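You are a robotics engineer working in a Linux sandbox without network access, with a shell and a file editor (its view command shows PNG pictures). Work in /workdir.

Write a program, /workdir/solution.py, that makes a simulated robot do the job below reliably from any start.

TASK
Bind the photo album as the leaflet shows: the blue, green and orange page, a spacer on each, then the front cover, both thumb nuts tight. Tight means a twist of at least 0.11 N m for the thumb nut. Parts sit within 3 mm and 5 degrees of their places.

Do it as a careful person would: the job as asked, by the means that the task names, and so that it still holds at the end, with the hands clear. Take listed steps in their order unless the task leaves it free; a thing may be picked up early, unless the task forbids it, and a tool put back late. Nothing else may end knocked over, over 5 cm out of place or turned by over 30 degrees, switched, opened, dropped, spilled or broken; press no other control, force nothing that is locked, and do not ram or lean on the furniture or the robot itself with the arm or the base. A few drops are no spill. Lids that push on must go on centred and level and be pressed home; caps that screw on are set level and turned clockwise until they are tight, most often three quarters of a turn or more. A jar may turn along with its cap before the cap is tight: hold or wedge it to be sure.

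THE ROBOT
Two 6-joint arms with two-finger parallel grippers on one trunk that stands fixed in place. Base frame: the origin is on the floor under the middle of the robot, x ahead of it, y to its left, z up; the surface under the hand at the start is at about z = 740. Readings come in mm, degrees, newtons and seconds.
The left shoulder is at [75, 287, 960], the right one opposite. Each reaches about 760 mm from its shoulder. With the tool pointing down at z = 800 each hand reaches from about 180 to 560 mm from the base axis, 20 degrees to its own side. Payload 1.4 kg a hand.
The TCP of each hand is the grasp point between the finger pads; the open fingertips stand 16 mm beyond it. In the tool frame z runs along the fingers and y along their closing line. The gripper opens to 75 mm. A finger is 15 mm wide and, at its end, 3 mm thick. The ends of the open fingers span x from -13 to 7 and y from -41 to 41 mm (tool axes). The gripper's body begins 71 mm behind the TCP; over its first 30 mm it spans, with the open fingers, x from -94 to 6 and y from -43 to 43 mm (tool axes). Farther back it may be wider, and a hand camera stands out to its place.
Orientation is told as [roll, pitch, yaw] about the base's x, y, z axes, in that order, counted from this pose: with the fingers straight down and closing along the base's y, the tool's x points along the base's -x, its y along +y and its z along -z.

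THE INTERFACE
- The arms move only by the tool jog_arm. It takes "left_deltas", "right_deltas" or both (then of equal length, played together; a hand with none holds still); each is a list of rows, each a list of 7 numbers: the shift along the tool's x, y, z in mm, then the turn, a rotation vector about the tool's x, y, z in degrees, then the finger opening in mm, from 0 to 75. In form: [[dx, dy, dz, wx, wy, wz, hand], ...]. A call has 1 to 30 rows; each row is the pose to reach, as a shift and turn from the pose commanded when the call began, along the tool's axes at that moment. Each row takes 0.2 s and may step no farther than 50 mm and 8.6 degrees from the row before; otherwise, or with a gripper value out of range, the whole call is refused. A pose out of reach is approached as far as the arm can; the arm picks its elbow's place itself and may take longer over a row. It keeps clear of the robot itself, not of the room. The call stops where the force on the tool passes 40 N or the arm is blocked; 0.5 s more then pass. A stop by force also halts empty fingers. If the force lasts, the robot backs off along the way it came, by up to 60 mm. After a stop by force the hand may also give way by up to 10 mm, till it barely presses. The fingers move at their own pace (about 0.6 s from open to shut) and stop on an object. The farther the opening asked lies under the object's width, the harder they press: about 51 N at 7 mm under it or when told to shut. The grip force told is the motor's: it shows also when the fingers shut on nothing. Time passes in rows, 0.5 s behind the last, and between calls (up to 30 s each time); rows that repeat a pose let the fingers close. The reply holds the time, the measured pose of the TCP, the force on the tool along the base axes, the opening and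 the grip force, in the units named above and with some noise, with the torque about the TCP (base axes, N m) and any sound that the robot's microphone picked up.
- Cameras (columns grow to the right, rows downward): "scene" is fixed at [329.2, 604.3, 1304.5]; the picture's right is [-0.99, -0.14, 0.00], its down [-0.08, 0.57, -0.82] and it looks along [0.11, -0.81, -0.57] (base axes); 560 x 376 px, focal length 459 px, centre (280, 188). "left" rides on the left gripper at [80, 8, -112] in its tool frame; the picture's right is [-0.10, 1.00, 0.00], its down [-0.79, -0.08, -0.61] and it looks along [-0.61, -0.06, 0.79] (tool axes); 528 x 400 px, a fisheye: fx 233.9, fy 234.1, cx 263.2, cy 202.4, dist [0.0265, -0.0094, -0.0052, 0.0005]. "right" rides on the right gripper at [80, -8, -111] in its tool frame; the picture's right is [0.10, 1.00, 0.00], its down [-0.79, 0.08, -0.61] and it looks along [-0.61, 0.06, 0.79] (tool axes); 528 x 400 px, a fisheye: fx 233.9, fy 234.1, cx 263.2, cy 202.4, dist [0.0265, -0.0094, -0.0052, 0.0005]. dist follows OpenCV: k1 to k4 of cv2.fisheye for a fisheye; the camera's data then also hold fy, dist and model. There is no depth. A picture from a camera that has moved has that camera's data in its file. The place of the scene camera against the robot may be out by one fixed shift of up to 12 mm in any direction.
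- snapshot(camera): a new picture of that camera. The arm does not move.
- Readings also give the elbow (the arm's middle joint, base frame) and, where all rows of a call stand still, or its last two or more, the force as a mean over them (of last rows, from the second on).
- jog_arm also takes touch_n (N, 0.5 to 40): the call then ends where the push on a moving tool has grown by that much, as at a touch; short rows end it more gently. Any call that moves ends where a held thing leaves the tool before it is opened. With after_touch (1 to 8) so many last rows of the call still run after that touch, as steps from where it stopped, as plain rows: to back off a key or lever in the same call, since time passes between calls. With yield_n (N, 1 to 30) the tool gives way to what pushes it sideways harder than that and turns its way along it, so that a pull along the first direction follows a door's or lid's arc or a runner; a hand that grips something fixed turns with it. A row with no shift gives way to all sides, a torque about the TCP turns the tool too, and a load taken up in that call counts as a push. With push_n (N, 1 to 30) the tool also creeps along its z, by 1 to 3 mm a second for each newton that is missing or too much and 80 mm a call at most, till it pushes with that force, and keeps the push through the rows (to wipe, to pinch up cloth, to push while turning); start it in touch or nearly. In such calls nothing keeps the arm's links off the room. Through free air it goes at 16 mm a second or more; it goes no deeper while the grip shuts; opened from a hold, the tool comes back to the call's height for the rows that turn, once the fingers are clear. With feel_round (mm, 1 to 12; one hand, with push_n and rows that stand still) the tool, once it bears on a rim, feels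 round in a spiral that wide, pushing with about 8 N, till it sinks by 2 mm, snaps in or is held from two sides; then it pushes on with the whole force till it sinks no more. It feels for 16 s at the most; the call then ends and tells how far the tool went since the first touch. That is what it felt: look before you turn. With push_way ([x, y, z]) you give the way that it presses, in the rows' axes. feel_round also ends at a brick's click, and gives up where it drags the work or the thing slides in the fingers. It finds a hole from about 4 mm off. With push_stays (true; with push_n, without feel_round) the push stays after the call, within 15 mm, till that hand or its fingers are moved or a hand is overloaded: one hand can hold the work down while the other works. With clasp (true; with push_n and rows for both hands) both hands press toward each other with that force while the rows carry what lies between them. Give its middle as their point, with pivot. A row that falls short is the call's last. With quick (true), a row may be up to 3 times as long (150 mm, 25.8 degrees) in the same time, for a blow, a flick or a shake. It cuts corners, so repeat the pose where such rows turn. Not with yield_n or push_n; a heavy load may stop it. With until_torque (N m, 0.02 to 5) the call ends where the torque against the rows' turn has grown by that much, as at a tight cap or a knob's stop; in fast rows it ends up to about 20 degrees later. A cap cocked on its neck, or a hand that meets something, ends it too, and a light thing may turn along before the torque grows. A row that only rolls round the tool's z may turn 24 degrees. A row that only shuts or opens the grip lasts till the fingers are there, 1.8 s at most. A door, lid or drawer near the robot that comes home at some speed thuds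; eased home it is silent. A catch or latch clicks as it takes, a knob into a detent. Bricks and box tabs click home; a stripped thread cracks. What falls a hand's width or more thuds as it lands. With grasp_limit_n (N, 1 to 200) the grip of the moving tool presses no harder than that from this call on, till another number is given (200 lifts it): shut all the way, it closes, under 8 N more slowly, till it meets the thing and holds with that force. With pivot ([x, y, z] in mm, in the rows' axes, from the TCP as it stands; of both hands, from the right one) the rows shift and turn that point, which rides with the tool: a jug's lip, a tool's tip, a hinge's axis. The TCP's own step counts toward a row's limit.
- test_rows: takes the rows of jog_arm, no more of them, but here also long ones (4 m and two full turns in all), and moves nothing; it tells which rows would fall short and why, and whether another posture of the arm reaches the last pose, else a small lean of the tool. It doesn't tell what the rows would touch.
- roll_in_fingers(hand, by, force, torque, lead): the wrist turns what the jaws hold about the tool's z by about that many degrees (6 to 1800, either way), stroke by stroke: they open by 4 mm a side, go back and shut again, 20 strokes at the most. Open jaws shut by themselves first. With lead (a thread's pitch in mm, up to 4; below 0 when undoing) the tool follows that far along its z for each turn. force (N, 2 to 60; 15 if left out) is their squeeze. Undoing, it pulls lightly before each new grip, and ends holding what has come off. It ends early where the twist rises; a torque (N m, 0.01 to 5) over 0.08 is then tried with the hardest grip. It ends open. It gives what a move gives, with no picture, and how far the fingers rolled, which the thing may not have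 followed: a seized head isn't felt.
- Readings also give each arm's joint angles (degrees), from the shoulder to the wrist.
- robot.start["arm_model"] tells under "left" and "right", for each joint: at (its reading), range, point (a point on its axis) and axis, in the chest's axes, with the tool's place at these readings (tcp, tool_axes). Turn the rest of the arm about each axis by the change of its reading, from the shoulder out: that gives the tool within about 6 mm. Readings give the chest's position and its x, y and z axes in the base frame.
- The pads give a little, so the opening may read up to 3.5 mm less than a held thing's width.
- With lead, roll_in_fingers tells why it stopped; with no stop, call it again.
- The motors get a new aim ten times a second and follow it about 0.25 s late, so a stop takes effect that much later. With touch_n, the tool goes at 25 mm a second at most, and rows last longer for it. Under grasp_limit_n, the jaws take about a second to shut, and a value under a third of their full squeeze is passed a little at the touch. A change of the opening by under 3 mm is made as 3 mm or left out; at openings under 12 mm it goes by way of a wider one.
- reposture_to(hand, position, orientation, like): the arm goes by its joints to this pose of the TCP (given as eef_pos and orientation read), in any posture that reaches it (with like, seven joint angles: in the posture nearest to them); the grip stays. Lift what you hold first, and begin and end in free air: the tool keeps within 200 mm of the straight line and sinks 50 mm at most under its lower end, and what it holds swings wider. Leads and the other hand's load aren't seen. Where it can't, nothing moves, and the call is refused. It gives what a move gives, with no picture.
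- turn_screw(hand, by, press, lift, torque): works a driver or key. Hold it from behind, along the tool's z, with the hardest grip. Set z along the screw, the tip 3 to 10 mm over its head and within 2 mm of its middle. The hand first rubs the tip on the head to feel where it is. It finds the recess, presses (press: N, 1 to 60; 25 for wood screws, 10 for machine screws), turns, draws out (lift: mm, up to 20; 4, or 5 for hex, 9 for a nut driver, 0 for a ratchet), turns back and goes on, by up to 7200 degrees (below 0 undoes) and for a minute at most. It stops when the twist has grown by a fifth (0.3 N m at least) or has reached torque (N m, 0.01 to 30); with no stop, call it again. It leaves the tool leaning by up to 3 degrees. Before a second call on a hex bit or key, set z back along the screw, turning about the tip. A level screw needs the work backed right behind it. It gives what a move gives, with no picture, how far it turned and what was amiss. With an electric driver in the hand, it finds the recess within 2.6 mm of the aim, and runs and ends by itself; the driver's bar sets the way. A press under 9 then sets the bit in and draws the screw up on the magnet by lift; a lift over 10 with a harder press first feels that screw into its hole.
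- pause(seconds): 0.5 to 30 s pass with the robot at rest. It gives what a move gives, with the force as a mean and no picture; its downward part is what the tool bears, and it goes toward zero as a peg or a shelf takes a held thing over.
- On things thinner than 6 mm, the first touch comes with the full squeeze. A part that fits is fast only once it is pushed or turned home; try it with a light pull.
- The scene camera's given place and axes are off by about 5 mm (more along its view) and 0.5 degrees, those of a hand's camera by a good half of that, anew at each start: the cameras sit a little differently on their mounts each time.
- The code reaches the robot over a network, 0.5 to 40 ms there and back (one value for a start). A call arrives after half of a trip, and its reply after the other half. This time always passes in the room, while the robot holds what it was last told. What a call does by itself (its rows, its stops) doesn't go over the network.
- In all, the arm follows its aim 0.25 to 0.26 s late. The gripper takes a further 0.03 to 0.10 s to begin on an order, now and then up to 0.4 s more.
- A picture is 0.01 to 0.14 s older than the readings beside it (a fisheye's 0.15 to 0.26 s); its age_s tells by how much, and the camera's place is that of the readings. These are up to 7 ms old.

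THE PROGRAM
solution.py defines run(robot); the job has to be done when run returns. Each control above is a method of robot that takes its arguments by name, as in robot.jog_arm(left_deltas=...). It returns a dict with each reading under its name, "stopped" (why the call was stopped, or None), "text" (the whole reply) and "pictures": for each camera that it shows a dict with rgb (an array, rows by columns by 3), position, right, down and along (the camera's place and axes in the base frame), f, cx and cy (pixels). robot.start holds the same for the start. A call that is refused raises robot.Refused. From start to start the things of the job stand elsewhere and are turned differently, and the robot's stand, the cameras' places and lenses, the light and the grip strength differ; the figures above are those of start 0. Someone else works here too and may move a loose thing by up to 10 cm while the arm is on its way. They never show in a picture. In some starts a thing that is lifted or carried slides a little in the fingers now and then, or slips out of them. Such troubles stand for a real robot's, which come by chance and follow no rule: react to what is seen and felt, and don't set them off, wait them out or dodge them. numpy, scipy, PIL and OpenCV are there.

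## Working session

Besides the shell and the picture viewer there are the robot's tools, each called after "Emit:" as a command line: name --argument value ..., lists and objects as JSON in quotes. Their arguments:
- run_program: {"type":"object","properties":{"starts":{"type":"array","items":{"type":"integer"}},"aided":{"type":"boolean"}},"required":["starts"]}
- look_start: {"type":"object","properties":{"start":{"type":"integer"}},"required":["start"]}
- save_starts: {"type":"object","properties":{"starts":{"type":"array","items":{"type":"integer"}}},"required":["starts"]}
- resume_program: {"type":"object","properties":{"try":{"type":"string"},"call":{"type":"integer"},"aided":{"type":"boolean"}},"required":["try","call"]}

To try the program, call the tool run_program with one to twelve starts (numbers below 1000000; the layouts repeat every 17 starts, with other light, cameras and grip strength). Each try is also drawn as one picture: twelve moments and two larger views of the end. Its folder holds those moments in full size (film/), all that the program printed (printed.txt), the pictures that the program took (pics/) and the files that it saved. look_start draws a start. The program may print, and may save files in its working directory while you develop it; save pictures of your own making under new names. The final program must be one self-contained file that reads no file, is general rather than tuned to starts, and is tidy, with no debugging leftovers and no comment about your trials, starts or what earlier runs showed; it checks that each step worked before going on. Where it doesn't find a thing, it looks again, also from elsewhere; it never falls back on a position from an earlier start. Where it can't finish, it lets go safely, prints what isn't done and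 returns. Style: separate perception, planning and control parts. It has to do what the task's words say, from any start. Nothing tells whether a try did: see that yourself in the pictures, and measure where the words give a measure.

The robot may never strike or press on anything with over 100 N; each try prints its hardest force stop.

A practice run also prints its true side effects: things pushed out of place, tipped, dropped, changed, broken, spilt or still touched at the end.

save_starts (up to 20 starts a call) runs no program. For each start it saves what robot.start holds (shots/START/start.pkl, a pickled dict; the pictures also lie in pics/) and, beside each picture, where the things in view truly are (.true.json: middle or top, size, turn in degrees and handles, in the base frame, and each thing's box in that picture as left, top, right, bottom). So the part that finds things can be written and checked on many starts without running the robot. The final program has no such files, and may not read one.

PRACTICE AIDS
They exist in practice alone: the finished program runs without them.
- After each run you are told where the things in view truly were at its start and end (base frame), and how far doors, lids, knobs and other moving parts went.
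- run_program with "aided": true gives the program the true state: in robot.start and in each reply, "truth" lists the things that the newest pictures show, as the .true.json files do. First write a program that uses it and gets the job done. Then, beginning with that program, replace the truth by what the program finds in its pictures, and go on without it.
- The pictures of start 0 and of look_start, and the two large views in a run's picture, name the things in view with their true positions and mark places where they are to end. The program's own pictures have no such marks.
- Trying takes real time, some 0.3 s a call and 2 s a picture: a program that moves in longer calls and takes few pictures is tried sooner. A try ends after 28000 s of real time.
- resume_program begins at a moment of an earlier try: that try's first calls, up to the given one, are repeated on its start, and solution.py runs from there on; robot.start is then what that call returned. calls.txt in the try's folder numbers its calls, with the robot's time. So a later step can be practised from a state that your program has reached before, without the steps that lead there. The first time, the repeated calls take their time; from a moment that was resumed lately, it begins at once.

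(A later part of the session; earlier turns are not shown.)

```bash
cd /workdir/dev; cat build.py; python build.py final; wc -l ../solution.py; awk 'length>120' ../solution.py | wc -l; grep -n -i -E "open\(|pickle|# dev|truth|import " ../solution.py; sed -n 1,420p ../solution.py
```

```text
import glob,sys,re
# build.py [main file]  -> dev build ; build.py final -> tidy build
src=''.join(open(f).read() for f in sorted(glob.glob('/workdir/dev/p[0-9]_*.py')))
if sys.argv[1]=='final':
    src=''.join(l for l in src.splitlines(True) if not l.rstrip().endswith('# dev'))
else:
    src+='\n\n'+open('/workdir/dev/trace.py').read()+'\n\n'+open('/workdir/dev/'+sys.argv[1]).read()
compile(src,'s','exec')
open('/workdir/solution.py','w').write(src)
1859 ../solution.py
0
7:from collections import namedtuple
8:from copy import copy
9:from functools import cache
10:from itertools import product
12:import cv2
13:import numpy as np
14:from scipy.optimize import linprog
15:from scipy.spatial.transform import Rotation
"""Binds the photo album: three pages with a spacer on each, the front cover, and two thumb nuts.

Perception draws a model of the kit and fits it to the edges in the hand cameras' pictures. That tells where
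the parts are, how a part sits in the fingers, and where the hand truly is. Planning picks the arm and the grasp
for each part. Control takes the parts in their order, threads them on the posts by sight, and turns the nuts
tight. Each step is checked, and tried anew if it has not worked."""
from collections import namedtuple
from copy import copy
from functools import cache
from itertools import product

import cv2
import numpy as np
from scipy.optimize import linprog
from scipy.spatial.transform import Rotation


class Trouble(Exception):
    """A step did not work out."""


# ======================================================================
# Geometry helpers (poses are 4 x 4 matrices, mm and degrees)
# ======================================================================

def pose_of(rotation=np.eye(3), position=(0.0, 0.0, 0.0)):
    pose = np.eye(4)
    pose[:3, :3], pose[:3, 3] = rotation, position
    return pose


def turn(rotvec):
    return cv2.Rodrigues(np.radians(np.array(rotvec, float)))[0]


def rotvec_of(rotation):
    return Rotation.from_matrix(rotation[:3, :3]).as_rotvec(degrees=True)


def flat_pose(x, y, z, yaw=0.0):
    return pose_of(turn([0, 0, yaw]), (x, y, z))


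def inverse(pose):
    return pose_of(pose[:3, :3].T, -pose[:3, :3].T @ pose[:3, 3])


def apply(pose, points):
    return np.asarray(points, float) @ pose[:3, :3].T + pose[:3, 3]


def nudged(pose, step):
    """The pose shifted by step[:3] and turned about its own origin by step[3:] (outer axes)."""
    return pose_of(turn(step[3:]) @ pose[:3, :3], pose[:3, 3] + step[:3])


def difference(pose, origin):
    """The step for which nudged(origin, step) is pose."""
    return np.r_[pose[:3, 3] - origin[:3, 3], rotvec_of(pose[:3, :3] @ origin[:3, :3].T)]


def shifted(pose, x=0.0, y=0.0, z=0.0):
    return pose_of(pose[:3, :3], pose[:3, 3] + (x, y, z))


def yaw_of(pose):
    return np.degrees(np.arctan2(pose[1, 0], pose[0, 0]))


def tilt_of(pose):
    return np.degrees(np.arccos(min(1.0, abs(pose[2, 2]))))


def wrap(angle, period=360.0):
    return (angle + period / 2) % period - period / 2


TOOL_DOWN = np.diag([-1.0, 1.0, -1.0])


def tool_rotation(roll, pitch, yaw):
    return Rotation.from_euler('xyz', [roll, pitch, yaw], degrees=True).as_matrix() @ TOOL_DOWN


def heading_of(tool):
    return yaw_of(tool @ pose_of(TOOL_DOWN))


# ======================================================================
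# The kit: shapes and colours. A part's frame lies in the middle of its
# underside, x away from the robot and y towards the bound edge.
# ======================================================================

TABLE_Z, MAT_Z = 740.0, 749.0
POST_X = 33.0
POST_TOP = 52.0
THREAD_START = 4.0  # above the front cover; a nut slides down that far
NUT_RUN = 2060.0  # degrees in which it goes on from there to the cover
THICKNESS = {'back': 4, 'blue': 3, 'green': 3, 'orange': 3, 'front': 4, 'spacer': 9, 'nut': 12}
SIZE = {'back': (110, 150), 'blue': (106, 146), 'green': (106, 146), 'orange': (106, 146), 'front': (110, 150),
        'spacer': (106, 18), 'nut': (20, 20)}
BOARD_SIZE = (290, 620)
RACKS, RACK_HEIGHT = ((78, 10), (78, 215), (-72, 215), (78, -180)), 7.0

MAT, GRID, RIM, TABLE = (112, 118, 132), (134, 140, 152), (220, 195, 150), (85, 83, 83)
MAROON, CREAM, WOOD = (115, 35, 45), (245, 242, 228), (195, 155, 105)
BLOCK, BRASS, DULL_BRASS, GOLD = (120, 82, 60), (175, 125, 30), (110, 75, 15), (220, 185, 100)
KNOB, WHITE, DARK = (220, 210, 198), (235, 232, 228), (22, 18, 18)
BLUE, GREEN, ORANGE = (58, 112, 178), (78, 145, 70), (205, 120, 48)


def rectangle(x, y, size_x, size_y):
    return np.array([(-1, -1), (1, -1), (1, 1), (-1, 1)]) * (size_x / 2, size_y / 2) + (x, y)


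def circle(x, y, radius, corners=24, phase=0.0):
    angle = np.radians(phase) + np.arange(corners) * 2 * np.pi / corners
    return np.c_[x + radius * np.cos(angle), y + radius * np.sin(angle)]


def rounded_square(x, y, side, radius):
    arc = circle(0, 0, radius)
    signs = [(1, 1), (-1, 1), (-1, -1), (1, -1)]
    return np.vstack([np.roll(arc, -6 * k, 0)[:7] + np.multiply(s, side / 2 - radius) + (x, y)
                      for k, s in enumerate(signs)])


def heart(x, y, width):
    t = np.linspace(0, 2 * np.pi, 40, endpoint=False)
    up = 13 * np.cos(t) - 5 * np.cos(2 * t) - 2 * np.cos(3 * t) - np.cos(4 * t)
    return np.c_[up, 16 * np.sin(t) ** 3] * width / 32 + (x, y)


def along_outline(outline, spacing, offset):
    """Points along a closed outline, about `spacing` apart, with their directions."""
    points, directions = [], []
    for a, b in zip(outline, np.roll(outline, -1, 0)):
        length = np.linalg.norm(b - a)
        count = max(1, round(length / spacing))
        points.append(a + np.outer((np.arange(count) + offset) / count, b - a))
        directions.append(np.tile((b - a) / length, (count, 1)))
    return np.vstack(points), np.vstack(directions)


class Shape:
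    """A solid as a pile of flat painted faces, with sample points on the edges worth tracking.

    A sample is `fine` if a blurred picture does not show it, and `shiny` if its colours cannot be foretold.
    `wall` is the height of a plain side that drops from it, or (below zero) rises from it."""
    SAMPLE = np.dtype([('point', float, 3), ('tangent', float, 3), ('length', float), ('paint', int),
                       ('fine', bool), ('shiny', bool), ('wall', float)])

    def __init__(self):
        self.faces, self.paint_of, self.colours, self.heights = [], [], [], []
        self.samples = np.zeros(0, self.SAMPLE)

    def paint(self, outline, levels, colour):
        corners = along_outline(outline, 8.0, 0.0)[0]
        self.faces += [np.c_[corners, np.full(len(corners), z)] for z in levels]
        self.paint_of += [len(self.colours)] * len(levels)
        self.colours.append(colour)
        self.heights.append(max(levels))

    def track(self, points, tangents, **marks):
        samples = np.zeros(len(points), self.SAMPLE)
        for field, value in dict(marks, point=points, tangent=tangents, paint=len(self.colours) - 1).items():
            samples[field] = value
        self.samples = np.r_[self.samples, samples]

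    def track_outline(self, outline, z, spacing, **marks):
        points, tangents = along_outline(outline, spacing, 0.5)
        every = max(1, round(spacing / np.linalg.norm(np.diff(points, axis=0), axis=1).mean()))
        self.track(np.insert(points, 2, z, 1)[::every], np.insert(tangents, 2, 0, 1)[::every], length=spacing, **marks)

    def face(self, outline, z, colour, spacing=None, **marks):
        self.paint(outline, [z], colour)
        if spacing:
            self.track_outline(outline, z, spacing, **marks)

    def sides(self, outline, foot, top, colour):
        self.paint(outline, np.linspace(foot, top - 0.01, int(np.ceil((top - foot) / 1.5)) + 1), colour)

    def prism(self, outline, foot, top, colour, spacing, side=None, **marks):
        self.sides(outline, foot, top, np.multiply(colour, 0.8) if side is None else side)
        if spacing and side is None:
            self.track_outline(outline, foot, spacing, wall=foot - top, fine=True)
        self.face(outline, top, colour, spacing, wall=top - foot if side is None else 0, **marks)

    def rod(self, outline, foot, top, colour, spacing):
        """An upright piece of bright metal, known by its flanks."""
        self.sides(outline, foot, top, colour)
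        points = [(x, y, z) for x, y in outline for z in np.arange(foot + spacing / 2, top, spacing)]
        self.track(points, (0, 0, 1), length=spacing, fine=True, shiny=True)


def board_shape():
    shape = Shape()
    shape.sides(rectangle(0, 0, *BOARD_SIZE), -9, -1, np.multiply(RIM, 0.8))
    shape.face(rectangle(0, 0, *BOARD_SIZE), -1, RIM, spacing=6, wall=8)
    shape.face(rectangle(0, 0, 278, 608), 0, MAT, spacing=6)
    for k in range(-5, 6):
        shape.face(rectangle(25.4 * k, 0, 0.6, 606), 0.01, GRID, spacing=16, fine=True)
    for k in range(-11, 12):
        shape.face(rectangle(0, 25.4 * k, 276, 0.6), 0.01, GRID, spacing=16, fine=True)
    for sx in (-1, 1):
        for sy in (-1, 1):
            corner = np.array([(37.5, 75.5), (55.5, 75.5), (55.5, 57.5), (63.5, 57.5), (63.5, 83.5), (37.5, 83.5)])
            shape.prism(corner * (sx, sy) + (-70, 10), 0, 3, BLOCK, spacing=4, fine=True)
    for x, y in RACKS:
        for offset in (40, -45):
            shape.prism(rectangle(x, y + offset, 70, 8), 0, RACK_HEIGHT, BLOCK, spacing=4, fine=True)
    return shape


def back_shape():
    shape = Shape()
    shape.prism(rectangle(0, 0, 110, 150), 0, 4, MAROON, spacing=None)
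    shape.face(rectangle(0, -11, 100.6, 118.8), 4.02, CREAM, spacing=4)
    for x in (-POST_X, POST_X):
        shape.rod(circle(x, 64, 2.4, 12), 4, 43, DULL_BRASS, spacing=4)
        gleam = circle(x - 0.3, 63.3, 2.0, 12)  # what shows of a tip is its lit side
        shape.rod(gleam, 43, POST_TOP - 0.5, GOLD, spacing=2)
        shape.track_outline(gleam, POST_TOP - 0.5, 1.0, fine=True, shiny=True)
    return shape


def page_shape(colour, photos, knob):
    shape = Shape()
    shape.prism(rectangle(0, 0, 106, 146), 0, 3, colour, spacing=4)
    for x in (-POST_X, POST_X):
        shape.face(circle(x, 64, 3.0), 3.02, DARK, spacing=1.5, fine=True)
    for y in np.linspace(38.1, -61.6, 14):
        shape.face(circle(-42.55, y + 0.08, 1.4, 12), 3.02, WHITE, spacing=2.2, fine=True)
    for x in (-10.6, -19.2, -27.8):
        shape.face(rectangle(x, -42.4, 1.0, 38.5), 3.02, WHITE, spacing=8, fine=True)
    for x, y, size_x, size_y, tint in ((26.5, 24, 34.2, 40.1, photos[0]), (26, -34.2, 44.2, 62.3, photos[1])):
        shape.face(rectangle(x, y, size_x, size_y), 3.02, WHITE, spacing=6, fine=True)
        shape.face(rectangle(x, y, size_x - 2, size_y - 2), 3.04, tint)
    shape.prism(knob, 3, 12, KNOB, side=(140, 105, 70), spacing=3)
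    return shape


def front_shape():
    shape = Shape()
    shape.prism(rectangle(0, 0, 110, 150), 0, 4, MAROON, spacing=4)
    for x in (-POST_X, POST_X):
        shape.face(circle(x, 64, 3.0), 4.02, DARK, spacing=1.5, fine=True)
    shape.face(rectangle(-0.05, -13.65, 93.5, 108.8), 4.2, GOLD, spacing=4, fine=True)
    shape.face(rectangle(-0.05, -13.65, 91.5, 106.8), 4.22, MAROON)
    shape.prism(heart(8.5, -8, 38), 4, 15, (225, 190, 145), side=(130, 90, 50), spacing=3)
    return shape


def spacer_shape():
    shape = Shape()
    shape.prism(rectangle(0, 0, 106, 18), 0, 9, WOOD, spacing=3)
    for x in (-POST_X, POST_X):
        shape.face(circle(x, 0, 3.0), 9.02, DARK, spacing=1.5, fine=True)
    return shape


def nut_shape():
    shape = Shape()
    shape.sides(circle(0, 0, 6), 0, 3, DULL_BRASS)
    shape.sides(circle(0, 0, 10), 3, 12, DULL_BRASS)
    shape.track_outline(circle(0, 0, 10), 3, 2.5, shiny=True)
    shape.face(circle(0, 0, 10), 12, BRASS, spacing=2.5, shiny=True)
    shape.face(circle(0, 0, 2.5), 12.02, DARK, spacing=1.3, fine=True, shiny=True)
    return shape


SHAPES = {
    'board': board_shape(), 'back': back_shape(), 'front': front_shape(),
    'blue': page_shape(BLUE, ((90, 120, 135), (160, 200, 215)), circle(-12, -4, 13)),
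    'green': page_shape(GREEN, ((80, 95, 80), (100, 125, 125)), rounded_square(-12, -4, 24.5, 4)),
    'orange': page_shape(ORANGE, ((130, 170, 110), (95, 45, 55)), circle(-12, -4, 15, 6, 30)),
    'spacer': spacer_shape(), 'nut': nut_shape(),
}

# Where the kit is laid out on the board, in the board's frame.
KIT = {
    'board': (0, 0, 0), 'back': (-70, 10, 0), 'blue': (78, 10, 7), 'green': (78, 215, 7), 'orange': (-72, 215, 7),
    'front': (78, -180, 7), 'spacer1': (-70, -125, 0), 'spacer2': (-70, -175, 0), 'spacer3': (-70, -225, 0),
    'nut1': (-105, -285, 0), 'nut2': (-45, -285, 0),
}

# Where each part belongs, in the back cover's frame and in the order of work.
ALBUM = {
    'blue': (0, 0, 4), 'spacer1': (0, 64, 7), 'green': (0, 0, 16), 'spacer2': (0, 64, 19), 'orange': (0, 0, 28),
    'spacer3': (0, 64, 31), 'front': (0, 0, 40), 'nut1': (-POST_X, 64, 44), 'nut2': (POST_X, 64, 44),
}
POSTS = np.array([(-POST_X, 64, 0), (POST_X, 64, 0)])
HOLES = {'blue': POSTS, 'green': POSTS, 'orange': POSTS, 'front': POSTS,
         'spacer': POSTS - (0, 64, 0), 'nut': np.zeros((1, 3))}


def kind_of(name):
    return name.rstrip('123')


def footprint(kind, margin=0.0):
    """Points that cover a part's underside and a margin round it."""
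    x, y = (np.linspace(-half, half, int(half / 1.5) + 2) for half in np.divide(SIZE[kind], 2) + margin)
    return np.array([(a, b, 0) for a in x for b in y])


def hole_misses(kind, pose, target):
    """From where a part's holes would be at the target to where they are, whichever way round is nearer."""
    holes, wanted = apply(pose, HOLES[kind]), apply(target, HOLES[kind])
    ways = (holes - wanted, holes[::-1] - wanted) if kind == 'spacer' else (holes - wanted,)
    return min(ways, key=np.linalg.norm)


# ======================================================================
# Perception: pictures, drawing the model, and fitting it to edges
# ======================================================================

class Picture:
    """A camera picture with its lens; `hidden` marks the pixels that tell nothing of the room."""

    def __init__(self, data):
        self.rgb = np.asarray(data['rgb'], np.float32)
        self.focal = np.array([data['f'], data.get('fy', data['f'])])
        self.centre = np.array([data['cx'], data['cy']])
        self.fisheye = data.get('model') == 'fisheye'
        self.dist = np.array(data.get('dist', np.zeros(4)))
        axes = np.c_[data['right'], data['down'], data['along']]
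        self.told_pose = pose_of(Rotation.from_matrix(axes).as_matrix(), data['position'])
        self.height, self.width = self.rgb.shape[:2]
        self.hidden = np.zeros((self.height, self.width), np.uint8)
        if self.fisheye:
            rows, columns = np.mgrid[:self.height, :self.width]
            self.hidden[np.hypot(columns - self.centre[0], rows - self.centre[1]) > 1.09 * self.focal[0]] = 1

    def project(self, points):
        """Pixels of points given in the camera's frame."""
        radius = np.hypot(points[..., 0], points[..., 1]) + 1e-9
        angle = np.arctan2(radius, points[..., 2])
        if self.fisheye:
            square = np.minimum(angle, 1.4) ** 2
            spread = angle * (1 + square * np.polyval(self.dist[::-1], square))
        else:
            spread = np.tan(np.minimum(angle, 1.4))
        return points[..., :2] * (spread / radius)[..., None] * self.focal + self.centre

    def shows(self, pixels):
        column, row = np.round(pixels[..., 0]).astype(int), np.round(pixels[..., 1]).astype(int)
        inside = (column > 0) & (row > 0) & (column < self.width - 1) & (row < self.height - 1)
        return inside & (self.hidden[row.clip(0, self.height - 1), column.clip(0, self.width - 1)] == 0)


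def sample(image, pixels):
    pixels = pixels.astype(np.float32)
    return cv2.remap(image, pixels[..., 0], pixels[..., 1], cv2.INTER_LINEAR, borderMode=cv2.BORDER_REPLICATE)


def distance_to(area):
    return cv2.distanceTransform(np.uint8(~area), cv2.DIST_L2, 3)


def without_glare(rgb, where):
    """Gives brass that mirrors a lamp, and so looks white, its colour back."""
    glare = where * np.clip((rgb.min(2) - 130) / 70, 0, 1)
    return np.float32(rgb * (1 - glare[..., None] * (0, 0.15, 0.6)))


def hues(rgb):
    """Red against blue and green against both, which a shadow does not change much."""
    red, green, blue = np.moveaxis(cv2.GaussianBlur(rgb, (0, 0), 0.8), 2, 0)
    return np.dstack([red - blue, 1.3 * green - 0.65 * (red + blue)]) / (red + green + blue + 30)[..., None]


def brightness(rgb):
    return np.log(cv2.GaussianBlur(rgb.sum(2), (0, 0), 0.8) + 30)


def cosine(seen, drawn, noise):
    return np.mean(seen * drawn) / np.sqrt((np.mean(seen ** 2) + noise ** 2) * (np.mean(drawn ** 2) + noise ** 2))


def strangeness(picture, drawing):
    """Per pixel, how far (0 to 1) a picture is from a drawing, with much room for shadows and sheen."""
    seen, drawn = (np.dstack([hues(rgb), brightness(rgb)]) for rgb in (picture.rgb, drawing.rgb))
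    seen -= np.median((seen - drawn)[(picture.hidden == 0) & drawing.area_of('board')], axis=0)
    distances = []
    for shift in product((-2, 0, 2), repeat=2):
        wanted = np.roll(drawn, shift, (0, 1))
        odd = seen - wanted
        in_hue = np.linalg.norm(odd[..., :2], axis=2) / (0.05 + 0.25 * np.linalg.norm(wanted[..., :2], axis=2))
        distances.append(np.hypot(in_hue, odd[..., 2] / np.where(odd[..., 2] > 0, 0.55, 1.1)))
    return 1 - np.exp(-0.5 * np.min(distances, axis=0) ** 2)


class Drawing:
    """What the camera should see of the parts at the given poses."""
    SCALE = 3

    def __init__(self, picture, camera, poses, ground=TABLE):
        self.first_paint, self.heights, colours, faces = {}, [TABLE_Z], [ground], []
        for name, pose in poses.items():
            shape = SHAPES[kind_of(name)]
            self.first_paint[name] = len(colours)
            pixels = picture.project(apply(inverse(camera) @ pose, np.vstack(shape.faces)))
            pixels = np.round(((pixels + 0.5) * self.SCALE - 0.5) * 16).astype(np.int32)
            outlines = np.split(pixels, np.cumsum([len(f) for f in shape.faces])[:-1])
            faces += [(pose[2, 3] + face[0, 2], len(colours) + paint, outline)
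                      for face, paint, outline in zip(shape.faces, shape.paint_of, outlines)]
            colours += shape.colours
            self.heights += [pose[2, 3] + height for height in shape.heights]
        self.ids = np.zeros((picture.height * self.SCALE, picture.width * self.SCALE), np.uint16)
        for _, paint, outline in sorted(faces, key=lambda face: face[:2]):
            cv2.fillPoly(self.ids, [outline], paint, shift=4)
        self.rgb = cv2.resize(np.array(colours, np.uint8).take(self.ids, 0), (picture.width, picture.height),
                              interpolation=cv2.INTER_AREA).astype(np.float32)

    def area_of(self, name):
        ids = self.ids[1::self.SCALE, 1::self.SCALE]
        return (ids >= self.first_paint[name]) & (ids < self.first_paint[name] + len(SHAPES[kind_of(name)].colours))

    def id_at(self, pixels):
```

```bash
cd /workdir/dev; sed -n 420,900p ../solution.py
```

```text
    def id_at(self, pixels):
        column, row = np.round((pixels + 0.5) * self.SCALE - 0.5).astype(int).T
        return self.ids[row.clip(0, self.ids.shape[0] - 1), column.clip(0, self.ids.shape[1] - 1)]

    def height_at(self, pixels):
        return np.take(self.heights, self.id_at(pixels))


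class Edges:
    """The visible edge samples of the model, each with its likeness to the picture along its normal."""
    FAINTEST = 2.0

    def __init__(self, picture, camera, poses, tracked, reach, blur):
        self.drawing = drawing = Drawing(picture, camera, poses)
        self.rgb = picture.rgb
        for name in tracked:
            if kind_of(name) == 'nut':
                self.rgb = without_glare(self.rgb, distance_to(drawing.area_of(name)) < reach)
        step = 0.5 if blur < 0.5 else blur * 0.6
        half = 7 if blur < 0.5 else 5
        found = [self.visible(picture, camera, poses[name], name, drawing, half * step, blur) for name in tracked]
        self.names = list(tracked)
        self.owner = np.concatenate([np.full(len(f[0]), k) for k, f in enumerate(found)]).astype(int)
        samples, self.pixels, self.normals, self.share = (np.concatenate(column) for column in zip(*found))
        self.points, self.shiny = samples['point'], samples['shiny']
        count = int(np.ceil(reach / step))
        self.shifts = np.arange(-count, count + 1) * step
        self.likeness = self.belief = np.zeros((len(self.owner), len(self.shifts)))
        self.contrast = np.zeros(len(self.owner))
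        if len(self.owner):
            drawn = cv2.GaussianBlur(drawing.rgb, (0, 0), np.hypot(blur, 1.0))
            seen = cv2.GaussianBlur(self.rgb, (0, 0), blur) if blur >= 0.5 else self.rgb
            self.compare(picture, drawn, seen, step, half, count)

    @staticmethod
    def visible(picture, camera, pose, name, drawing, margin, blur):
        """A part's samples that are in plain view, with their pixels, their normals and the share that each
        counts for. A plain side blurs the edge above it, so a sharp look goes by the foot of that side."""
        samples, to_camera = SHAPES[kind_of(name)].samples, inverse(camera) @ pose
        pixels = picture.project(apply(to_camera, samples['point']))
        tangents = picture.project(apply(to_camera, samples['point'] + 0.1 * samples['tangent'])) - pixels
        normals = tangents[:, ::-1] * (1, -1) / (np.linalg.norm(tangents, axis=1, keepdims=True) + 1e-9)
        paint = samples['paint'] + drawing.first_paint[name]
        outward = np.subtract(*(drawing.id_at(pixels + way * normals) == paint for way in (-0.5, 0.5)), dtype=int)
        keep = (outward != 0) & picture.shows(pixels + margin * normals) & picture.shows(pixels - margin * normals)
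        if blur > 1.2:
            keep &= ~samples['fine']
        elif blur < 0.9:
            feet = picture.project(apply(to_camera, samples['point'] - np.outer(samples['wall'], (0, 0, 1))))
            breadth = ((feet - pixels) * normals).sum(1) * outward
            keep &= np.where(samples['wall'] < 0, breadth < -2.0, breadth < 0.7)
        else:
            keep &= samples['wall'] >= 0
        share = np.minimum(1, np.linalg.norm(tangents, axis=1) / 0.1 * samples['length'] / 8)
        return samples[keep], pixels[keep], normals[keep], share[keep]

    def of(self, *names):
        return np.isin(self.owner, [k for k, name in enumerate(self.names) if name in names])

    def profiles(self, image, offsets):
        line = self.pixels[:, None] + offsets[None, :, None] * self.normals[:, None]
        sideways = (self.normals[:, ::-1] * (1, -1))[:, None]
        return sum(sample(image, line + k * sideways) for k in (-0.8, 0, 0.8)) / 3

    def compare(self, picture, drawn, seen, step, half, count):
        """Likeness goes by the profile's form alone; belief by its colours, with much room for shadows."""
        window = np.cos(np.arange(-half, half + 1) / (half + 1) * np.pi / 2).astype(np.float32)
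        window /= window.sum()
        expected = self.profiles(drawn, np.arange(-half, half + 1) * step).transpose(0, 2, 1)
        level = expected @ window
        root = np.sqrt(window)
        left, size, form = np.linalg.svd((expected - level[..., None]) * root, full_matrices=False)
        self.contrast = size[:, 0] / np.sqrt(3)
        strip = self.profiles(seen, np.arange(-half - count, half + count + 1) * step)
        strip = np.lib.stride_tricks.sliding_window_view(strip, 2 * half + 1, axis=1)
        mean = strip @ window
        variance = np.maximum((strip ** 2) @ window - mean ** 2, 0).mean(2)
        amount = np.einsum('nscw,nw->nsc', strip, form[:, 0] * root)
        floor = 2.0 + (np.where(self.shiny, 0.04, 0.15) * self.contrast)[:, None] ** 2
        self.likeness = np.sqrt((amount ** 2).mean(2) / (variance + floor))
        self.likeness *= picture.shows(self.pixels[:, None] + self.shifts[None, :, None] * self.normals[:, None])
        self.likeness[self.contrast < self.FAINTEST] = 0
        wanted = (left[:, :, 0] * size[:, :1] / (level + 15))[:, None]
        odd = amount / (mean + 15) - wanted
        strength = np.abs(wanted).max(2)
        self.belief = np.exp(-0.5 * (odd.mean(2) / np.minimum(0.3, 0.015 + 2.0 * strength)) ** 2
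                             - 0.5 * (odd.std(2) / (0.025 + 0.6 * wanted.std(2))) ** 2)
        self.belief[self.shiny] = np.minimum(1, amount[self.shiny].std(2) / (mean[self.shiny].mean(2) + 15) / 0.04)

    def peaks(self):
        """Per sample, the shifts at which the likeness peaks and their worth (zero elsewhere)."""
        before, here, after = self.likeness[:, :-2], self.likeness[:, 1:-1], self.likeness[:, 2:]
        is_peak = (here > before) & (here >= after) & (here > 0.55) & (before != 0) & (after != 0)
        is_peak &= self.belief[:, 1:-1] > 0.08
        bend = np.where(is_peak, before - 2 * here + after, -1)
        shift = self.shifts[1:-1] + 0.5 * (before - after) / bend * (self.shifts[1] - self.shifts[0])
        return np.where(is_peak, shift, 0), np.where(is_peak, here, 0) ** 4 * self.belief[:, 1:-1]


class Fit:
    """Moves the camera and the parts until their drawn edges lie on those of the picture.

    `spread` gives, for 'camera' and for each part that may move, the six standard deviations
    (mm, degrees) of its starting pose. A `held` part rides along with the camera. The fit goes through
    `levels`, each of which is how far (pixels) edges are sought and how much the picture is blurred."""
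    MEDIUM = ((10, 1.5), (5, 0.8), (2.5, 0), (2.5, 0))
    COARSE = ((26, 3.0), (12, 1.8), (6, 1.0), (3, 0), (2.5, 0))
    WIDE = ((40, 4.0),) + COARSE
    EDGE_NOISE = 1.0

    def __init__(self, picture, camera, poses, spread, levels, tracked=None, held=None):
        self.picture, self.spread, self.held = picture, spread, held
        self.poses = dict(poses, camera=camera)
        self.start = dict(self.poses)
        tracked = list(poses) if tracked is None else tracked
        for reach, blur in levels:
            parts = {name: self.poses[name] for name in poses}
            self.edges = Edges(picture, self.poses['camera'], parts, tracked, reach, blur)
            self.settle(reach, max(0.6, 0.7 * blur))
        self.camera = self.poses.pop('camera')

    def offsets(self, world):
        pixels = self.picture.project(apply(inverse(self.poses['camera']), world))
        return ((pixels - self.edges.pixels) * self.edges.normals).sum(1)

    def linearise(self):
        """How far each edge sample has moved along its normal, and how that changes with each free pose."""
        world = np.zeros_like(self.edges.points)
        for name in self.edges.names:
            world[self.edges.of(name)] = apply(self.poses[name], self.edges.points[self.edges.of(name)])
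        now = self.offsets(world)
        gradient = np.stack([(self.offsets(world + 0.01 * axis) - now) / 0.01 for axis in np.eye(3)], 1)
        blocks = []
        for name in self.spread:
            sense = -1.0 * ~self.edges.of(self.held) if name == 'camera' else self.edges.of(name)
            lever = np.radians(np.cross(world - self.poses[name][:3, 3], gradient))
            blocks.append(np.c_[gradient, lever] * sense[:, None])
        return now, np.hstack(blocks)

    def settle(self, reach, tolerance):
        shift, worth = self.edges.peaks()
        rows = np.arange(len(shift))
        prior = np.concatenate([np.maximum(spread, 1e-4) for spread in self.spread.values()]) ** -2.0
        for width in np.r_[np.geomspace(max(reach * 0.6, tolerance), tolerance, 6), tolerance]:
            now, jacobian = self.linearise()
            weights = worth / (1 + ((shift - now[:, None]) / width) ** 2) ** 2
            best = weights.argmax(1)
            self.worth = worth[rows, best]
            self.miss = np.where(self.worth > 0, shift[rows, best] - now, 99.0)
            weight = weights[rows, best] * self.edges.share / max(self.EDGE_NOISE, width) ** 2
            away = np.concatenate([difference(self.poses[name], self.start[name]) for name in self.spread])
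            information = jacobian.T @ (jacobian * weight[:, None]) + np.diag(prior)
            steps = np.linalg.solve(information, jacobian.T @ (weight * self.miss) - prior * away)
            before = self.poses['camera']
            for name, step in zip(self.spread, steps.reshape(-1, 6)):
                self.poses[name] = nudged(self.poses[name], step)
            if self.held:
                ride = self.poses['camera'] @ inverse(before)
                for poses in (self.poses, self.start):
                    poses[self.held] = ride @ poses[self.held]

    def support(self, *names):
        """How many clear edge samples of these parts are in view, and how well (0 to 1) the picture bears them out."""
        own = self.edges.of(*names) & (self.edges.contrast >= 8.0)
        agreement = np.sqrt(self.worth[own]) * np.exp(-0.5 * (self.miss[own] / 0.9) ** 2)
        return int(own.sum()), agreement @ self.edges.share[own] / max(1, self.edges.share[own].sum())

    def resemblance(self, name, drawing=None):
        """How well (-1 to 1) the hues seen agree with those drawn on a part, and in their pattern round it."""
        area, shown = self.edges.drawing.area_of(name), self.picture.hidden == 0
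        if not (area & shown).any():
            return 0.0, 0.0
        seen, drawn = hues(self.edges.rgb), hues((drawing or self.edges.drawing).rgb)
        around = shown & (distance_to(area) < 2 + 0.2 * np.sqrt(area.sum()))
        on_part = cosine(seen[area & shown].mean(0), drawn[area & shown].mean(0), 0.03)
        pattern = cosine(seen[around] - seen[around].mean(0), drawn[around] - drawn[around].mean(0), 0.01)
        return on_part, pattern


class Plan:
    """A view straight down on a level plane, for seeking parts whose place is not known."""

    def __init__(self, middle, half_size, step):
        self.step, self.z = step, middle[2]
        self.height, self.width = 2 * np.ceil(np.divide(half_size, step)).astype(int) + 1
        self.corner = np.asarray(middle[:2]) + step * np.array([self.height // 2, self.width // 2])

    def project(self, points):
        return (self.corner - points[..., :2])[..., ::-1] / self.step

    def place(self, row, column):
        x, y = self.corner[0] - row * self.step, self.corner[1] - column * self.step
        return np.stack([x, y, np.full(np.shape(x), self.z)], -1)

    def pixels_in(self, picture, camera):
        return picture.project(apply(inverse(camera), self.place(*np.mgrid[:self.height, :self.width])))

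    @staticmethod
    def features(rgb):
        level = brightness(rgb)
        return np.dstack([hues(rgb), 0.15 * (level - cv2.GaussianBlur(level, (0, 0), 4))])

    def candidates(self, picture, camera, template_poses, yaws, radius, ground):
        """The few best (score, x, y, yaw) for a group of parts that is given about the origin."""
        pixels = self.pixels_in(picture, camera)
        known = picture.shows(pixels).astype(np.float32)
        seen = self.features(sample(picture.rgb, pixels)) * known[..., None]
        patch = Plan((0, 0, self.z), radius, self.step)
        scores = []
        for yaw in yaws:
            drawing = Drawing(patch, np.eye(4), {name: flat_pose(0, 0, 0, yaw) @ pose
                                                 for name, pose in template_poses.items()}, ground)
            mask = cv2.dilate(np.float32(sum(drawing.area_of(name) for name in template_poses)), np.ones((7, 7)))
            scores.append(correlation(seen, known, self.features(drawing.rgb), mask))
        scores, best = np.array(scores), []
        for _ in range(4):
            k, row, column = np.unravel_index(scores.argmax(), scores.shape)
            best.append((scores.max(), *self.place(row, column)[:2], yaws[k]))
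            alike = np.abs(wrap(np.asarray(yaws) - yaws[k])) < 25
            scores[alike, max(0, row - 5):row + 6, max(0, column - 5):column + 6] = -1
        return best


def correlation(image, known, template, mask):
    """The normalised correlation of a masked template with the known pixels of an image, at each pixel."""
    def sums(values, kernel):
        return cv2.filter2D(values, -1, kernel, borderType=cv2.BORDER_CONSTANT)

    area = np.maximum(sums(known, mask), 1)
    overlap = image_spread = template_spread = 0
    for seen, wanted in zip(cv2.split(image), cv2.split(template)):
        seen_sum, wanted_sum = sums(seen, mask), sums(known, wanted * mask)
        overlap = overlap + sums(seen, wanted * mask) - seen_sum * wanted_sum / area
        image_spread = image_spread + sums(seen ** 2, mask) - seen_sum ** 2 / area
        template_spread = template_spread + sums(known, wanted ** 2 * mask) - wanted_sum ** 2 / area
    template_spread = np.abs(template_spread) + 1e-4 * mask.sum()
    return overlap * np.sqrt(area / mask.sum() / template_spread / (np.abs(image_spread) + 0.2 * template_spread))


class Gripper:
    """The gripper as its own camera sees it: what it hides, and where the camera sits on it."""
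    # Outline of one finger (tool frame, y counted from the pad): the pad's far edge, then the back.
    PAD_EDGE = np.array([(4.6, 0.15, 15.4), (-3.9, 0.15, 15.5), (-9.9, 0.3, 10.1), (-18.9, 0.6, 1.0),
                         (-34.0, 1.2, -19.0), (-44.3, 1.6, -32.0)])
    BACK_EDGE = np.array([(6.8, 2.6, 15.5), (6.9, 4.5, 5.0), (7.0, 7.5, -12.0), (7.05, 15.4, -31.0),
                          (7.1, 22.4, -48.0)])
    ROOT = np.array([(7.1, 26, -58), (7.1, 26, -66), (-60, 26, -75), (-90, 0, -75)])

    def __init__(self, mount):
        self.told_mount = self.mount = mount

    def mask(self, picture, opening, margin=3):
        to_camera = inverse(self.mount)
        hidden = np.zeros_like(picture.hidden)
        finger = np.vstack([self.PAD_EDGE[::-1], self.BACK_EDGE, self.ROOT]) + (0, opening / 2, 0)
        body = np.array([(7, y, -59) for y in np.linspace(-64, 64, 9)] + [(7, 64, -200), (7, -64, -200)])
        for outline in (finger, finger * (1, -1, 1), body):
            cv2.fillPoly(hidden, [np.round(picture.project(apply(to_camera, outline))).astype(np.int32)], 1)
        picture.hidden |= cv2.dilate(hidden, cv2.getStructuringElement(cv2.MORPH_ELLIPSE, (2 * margin + 1,) * 2))

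    def outline(self, opening):
        points, tangents = [], []
        for line, sense in ((self.PAD_EDGE, 1), (self.BACK_EDGE, -1)):
            for side in (1, -1):
                corners = (line + (0, opening / 2, 0)) * (1, side, 1)
                for a, b in zip(corners, corners[1:]):
                    count = int(np.linalg.norm(b - a) / 2.5)
                    points.append(a + np.outer((np.arange(count) + 0.5) / count, b - a))
                    tangents.append(np.tile((b - a) * sense * side, (count, 1)))
        return np.vstack(points), np.vstack(tangents)

    def calibrate(self, views):
        """Fits the camera's mount to the dark fingers in (picture, opening) views; gives the share that fits."""
        prior = np.array([3, 3, 3, 0.25, 0.25, 0.25]) ** -2.0
        for reach in (12, 8, 5, 3, 2, 2):
            found = [self.rim(picture, opening, reach) for picture, opening in views]
            for _ in range(3):
                def misses(mount):
                    return np.concatenate([((picture.project(apply(inverse(mount), points)) - pixels) * normals).sum(1)
                                           for picture, points, pixels, normals, _ in found])
                miss = misses(self.mount)
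                jacobian = np.stack([(misses(nudged(self.mount, 0.01 * e)) - miss) / 0.01 for e in np.eye(6)], 1)
                weight = np.concatenate([f[4] for f in found]) / (1 + (3 * miss / reach) ** 2) ** 2 * 2
                step = np.linalg.solve(jacobian.T @ (jacobian * weight[:, None]) + np.diag(prior),
                                       -jacobian.T @ (weight * miss) - prior * difference(self.mount, self.told_mount))
                self.mount = nudged(self.mount, step)
        return np.mean((np.abs(miss) < 0.7) & (weight > 0))

    def rim(self, picture, opening, reach):
        points, tangents = self.outline(opening)
        to_camera = inverse(self.mount)
        pixels = picture.project(apply(to_camera, points))
        along = picture.project(apply(to_camera, points + 0.01 * tangents)) - pixels
        normals = along[:, ::-1] * (-1, 1) / np.linalg.norm(along, axis=1, keepdims=True)
        offsets = np.arange(-reach - 1, reach + 1.01, 0.25)
        profile = sample(cv2.GaussianBlur(picture.rgb.max(2), (0, 0), 0.7),
                         pixels[:, None] + offsets[None, :, None] * normals[:, None])
        rise = (profile[:, 8:] - profile[:, :-8]) * (profile[:, :-8] < 110)
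        best = rise.argmax(1)
        height = rise[np.arange(len(best)), best]
        weight = ((height > 20) & (best > 0) & (best < rise.shape[1] - 1)) * np.minimum(1, height / 60) ** 2
        return picture, points, pixels + offsets[4:-4][best][:, None] * normals, normals, weight


# ======================================================================
# Perception: finding the things and keeping track of them
# ======================================================================

def spread_of(level, height=0.01, tilt=0.01, yaw=0.01):
    return np.array([level, level, height, tilt, tilt, yaw])


CAMERA_NEAR, CAMERA_FAR = spread_of(3, 3, 1, 1), spread_of(15, 15, 4, 4)
LYING, LEANING, TUMBLED = spread_of(4, 0.5, 0.4, 4), spread_of(4, 3, 3, 4), spread_of(10, 12, 10, 8)
STACKED, THREADED = spread_of(0.8, 0.2, 0.2, 0.8), spread_of(0.7, 3, 1.5, 1)
GRIPPED, BETWEEN_BLOCKS = spread_of(1, 1, 2, 2), spread_of(0.8, yaw=0.6)

# For each kind, the least that a picture must offer: edge samples in view, their support for a part
# that is being followed, and their support and the likeness of the colours for a part that is sought.
Proof = namedtuple('Proof', 'count followed sought pattern')
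PROOFS = {
    'back': Proof(30, 0.4, 0.55, 0.7), 'front': Proof(70, 0.38, 0.45, 0.75),
    'blue': Proof(70, 0.4, 0.48, 0.73), 'green': Proof(70, 0.4, 0.48, 0.73), 'orange': Proof(70, 0.4, 0.48, 0.73),
    'spacer': Proof(25, 0.35, 0.46, 0.68), 'nut': Proof(10, 0.25, 0.45, 0.55),
}


def spread_for(name, spread):
    """A nut shows too little for its tilt or turn to be told, and its height only where a post holds it."""
    if kind_of(name) != 'nut':
        return spread
    return spread_of(0.3, 3) if spread is THREADED else spread_of(spread[0])


def confirmed(fit, name, sought=False):
    """Whether the picture bears out a part where the fit has put it."""
    proof = PROOFS[kind_of(name)]
    (count, support), (hue, pattern) = fit.support(name), fit.resemblance(name)
    if count < proof.count or (hue < 0.4 and name != 'back'):
        return False
    return support >= proof.sought and pattern >= proof.pattern if sought else support >= proof.followed


class Relief:
    """How high the known things stand, anywhere on the table."""

    def __init__(self, poses):
        self.board = poses['board']
        self.plan = Plan(self.board[:3, 3], (300, 460), 2.0)
        self.drawing = Drawing(self.plan, np.eye(4), poses)

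    def under(self, points):
        return self.drawing.height_at(self.plan.project(points))

    def rest(self, kind, pose):
        """The pose in which a part would come to lie if it were lowered from about this pose."""
        flat, points = flat_pose(*pose[:2, 3], 0, yaw_of(pose)), footprint(kind, -1.5)
        heights = self.under(apply(flat, points))
        if kind == 'nut':
            return shifted(flat, z=heights[np.linalg.norm(points, axis=1) < 5].max())
        solid = np.linalg.norm(points[:, None] - HOLES.get(kind, POSTS), axis=2).min(1) > 5
        slope_x, slope_y, z = linprog((0, 0, 1), -(points[solid] + (0, 0, 1)), -heights[solid],
                                      bounds=[(-1, 1), (-1, 1), (0, None)]).x
        return flat @ pose_of(turn(np.degrees(np.arctan([slope_y, -slope_x, 0]))), (0, 0, z))


def find_board(picture, camera, layout):
    """The pose of the board, on which things lie as in `layout`, if the camera is where it is thought to be."""
    plan = Plan((430, 0, MAT_Z + 4), (330, 620), 5)
    for _, x, y, yaw in plan.candidates(picture, camera, layout, np.arange(-32, 33, 4), (300, 360), TABLE):
        board = flat_pose(x, y, MAT_Z, yaw)
        poses = {name: board @ pose for name, pose in layout.items()}
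        fit = Fit(picture, camera, poses, {'camera': CAMERA_FAR}, Fit.WIDE)
        count, support = fit.support(*layout)
        if count > 400 and support > 0.45:
            return camera @ inverse(fit.camera) @ board
    return None


class Search:
    """Seeks one part in a picture, in what the other things leave unexplained."""
    Match = namedtuple('Match', 'score pose')
    ZONE = (-30, 0, 430, 770)  # middle and size, in the board's frame
    RANGE = 400.0
    LEAST_GAIN = 0.05  # by which a drawing with the part has to be more like the picture than one without it

    def __init__(self, picture, camera, others, name):
        self.picture, self.camera, self.others, self.name, self.kind = picture, camera, others, name, kind_of(name)
        self.relief, self.without_part = Relief(others), Drawing(picture, camera, others)
        zone = np.zeros_like(picture.hidden)
        border = np.insert(along_outline(rectangle(*self.ZONE), 20, 0)[0], 2, 0, 1)
        cv2.fillPoly(zone, [np.int32(picture.project(apply(inverse(camera) @ others['board'], border)))], 1)
        self.bare = copy(picture)
        if self.kind == 'nut':
            self.bare.rgb = without_glare(picture.rgb, distance_to(self.without_part.rgb.min(2) > 140) > 1)
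        strange = strangeness(self.bare, self.without_part) * zone
        for twin in others:
            if kind_of(twin) == self.kind:
                strange[distance_to(self.without_part.area_of(twin)) < 2] = 0
        self.bare.rgb = np.float32(MAT + (self.bare.rgb - MAT) * strange[..., None] ** 2)

    def planes(self):
        """(frame, half size) of the planes that the part may lie in: level, or aslant over the album."""
        middle, size = self.others['board'] @ flat_pose(*self.ZONE[:2], 0), np.divide(self.ZONE[2:], 2)
        yield shifted(middle, z=KIT[self.name][2]), size
        yield shifted(middle, z=38), size
        if self.kind != 'nut':
            for slant, pivot in (((22, 0, 0), (0, 64, 52)), ((-22, 0, 0), (0, 64, 52)),
                                 ((0, 20, 0), (0, 0, 45)), ((0, -20, 0), (0, 0, 45))):
                yield self.others.get('back', middle) @ pose_of(turn(slant), pivot), (190, 190)

    def guesses(self):
        """Poses at which what is strange in the picture looks much like the part."""
        step, period, radius = {'nut': (1.5, 10, 16), 'spacer': (2.0, 180, 62)}.get(self.kind, (3.0, 360, 100))
        part, yaws, found = {self.name: np.eye(4)}, np.arange(0, period, 10), []
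        for frame, size in self.planes():
            plan = Plan((0, 0, THICKNESS[self.kind]), size, step)
            candidates = plan.candidates(self.bare, inverse(frame) @ self.camera, part, yaws, (radius, radius), MAT)
            found += [(score, frame @ flat_pose(x, y, 0, yaw)) for score, x, y, yaw in candidates]
        return [pose for _, pose in sorted(found, key=lambda guess: -guess[0])[:10]]

    def lowered(self, pose):
        """The pose moved along the line of sight to where the part lies on what is under it."""
        top = (0, 0, THICKNESS[self.kind])
        sight = apply(pose, top) - self.camera[:3, 3]
        for _ in range(3):
            pose = shifted(pose, *sight * (self.relief.rest(self.kind, pose)[2, 3] - pose[2, 3]) / sight[2])
        return self.relief.rest(self.kind, pose)

    def fitted(self, guess, spread, sought=True):
        """The pose that fits best near a guess, and its score, which is zero unless the picture bears it out."""
        name = self.name
        fit = Fit(self.picture, self.camera, {**self.others, name: guess}, {name: spread_for(name, spread)},
                  Fit.COARSE[1:], [name])
        pose, pattern = fit.poses[name], fit.resemblance(name)[1]
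        gain = pattern - fit.resemblance(name, self.without_part)[1]
        near = np.linalg.norm((pose - self.camera)[:3, 3]) < self.RANGE
        underside = apply(pose, footprint(self.kind))
        sunk = np.mean(self.relief.under(underside) > underside[:, 2] + 8) > 0.25
        valid = near and not sunk and confirmed(fit, name, sought) and (gain > self.LEAST_GAIN or not sought)
        return self.Match(valid * (fit.support(name)[1] + pattern), pose)

    def on_posts(self, goal, expected):
        """The part's pose if it is threaded on the posts at any height above `goal`, or None."""
        heights = np.arange(0, POST_TOP - ALBUM[self.name][2] + 2, 4.5)
        matches = [self.fitted(shifted(goal, z=z), THREADED, sought=not expected) for z in heights]
        return self.best(match for match in matches
                         if np.abs(hole_misses(self.kind, match.pose, goal)[:, :2]).max() < 2)

    def anywhere(self, last):
        """The part's pose, or None; one in which it lies on what is under it goes before others."""
        matches = []
        for guess in (last, *self.guesses()):
            rough = max((self.fitted(start, TUMBLED) for start in (self.lowered(guess), guess)),
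                        key=lambda match: match.score)
            lying = self.lowered(rough.pose)
            score, pose = self.fitted(lying, LYING if tilt_of(lying) < 0.01 else LEANING)
            matches += [self.Match(score * 1.1, pose)] + [rough] * (self.kind != 'nut')
        return self.best(matches)

    def best(self, matches):
        score, pose = max(matches, key=lambda match: match.score, default=(0, None))
        return pose if score > 0 else None


class Scene:
    """Where the things are. The `unsure` ones have to be sought before a hand goes for them."""

    def __init__(self):
        self.poses = {name: flat_pose(*place) for name, place in KIT.items()}
        self.unsure, self.stacked = set(KIT) - {'board'}, []
        self.held = self.in_hand = self.as_gripped = None

    def layout(self):
        return {name: inverse(self.poses['board']) @ pose for name, pose in self.poses.items()}

    def place_board(self, pose):
        board = flat_pose(pose[0, 3], pose[1, 3], MAT_Z, yaw_of(pose))
        self.poses = {name: board @ on_board for name, on_board in self.layout().items()}

    def without(self, name):
```

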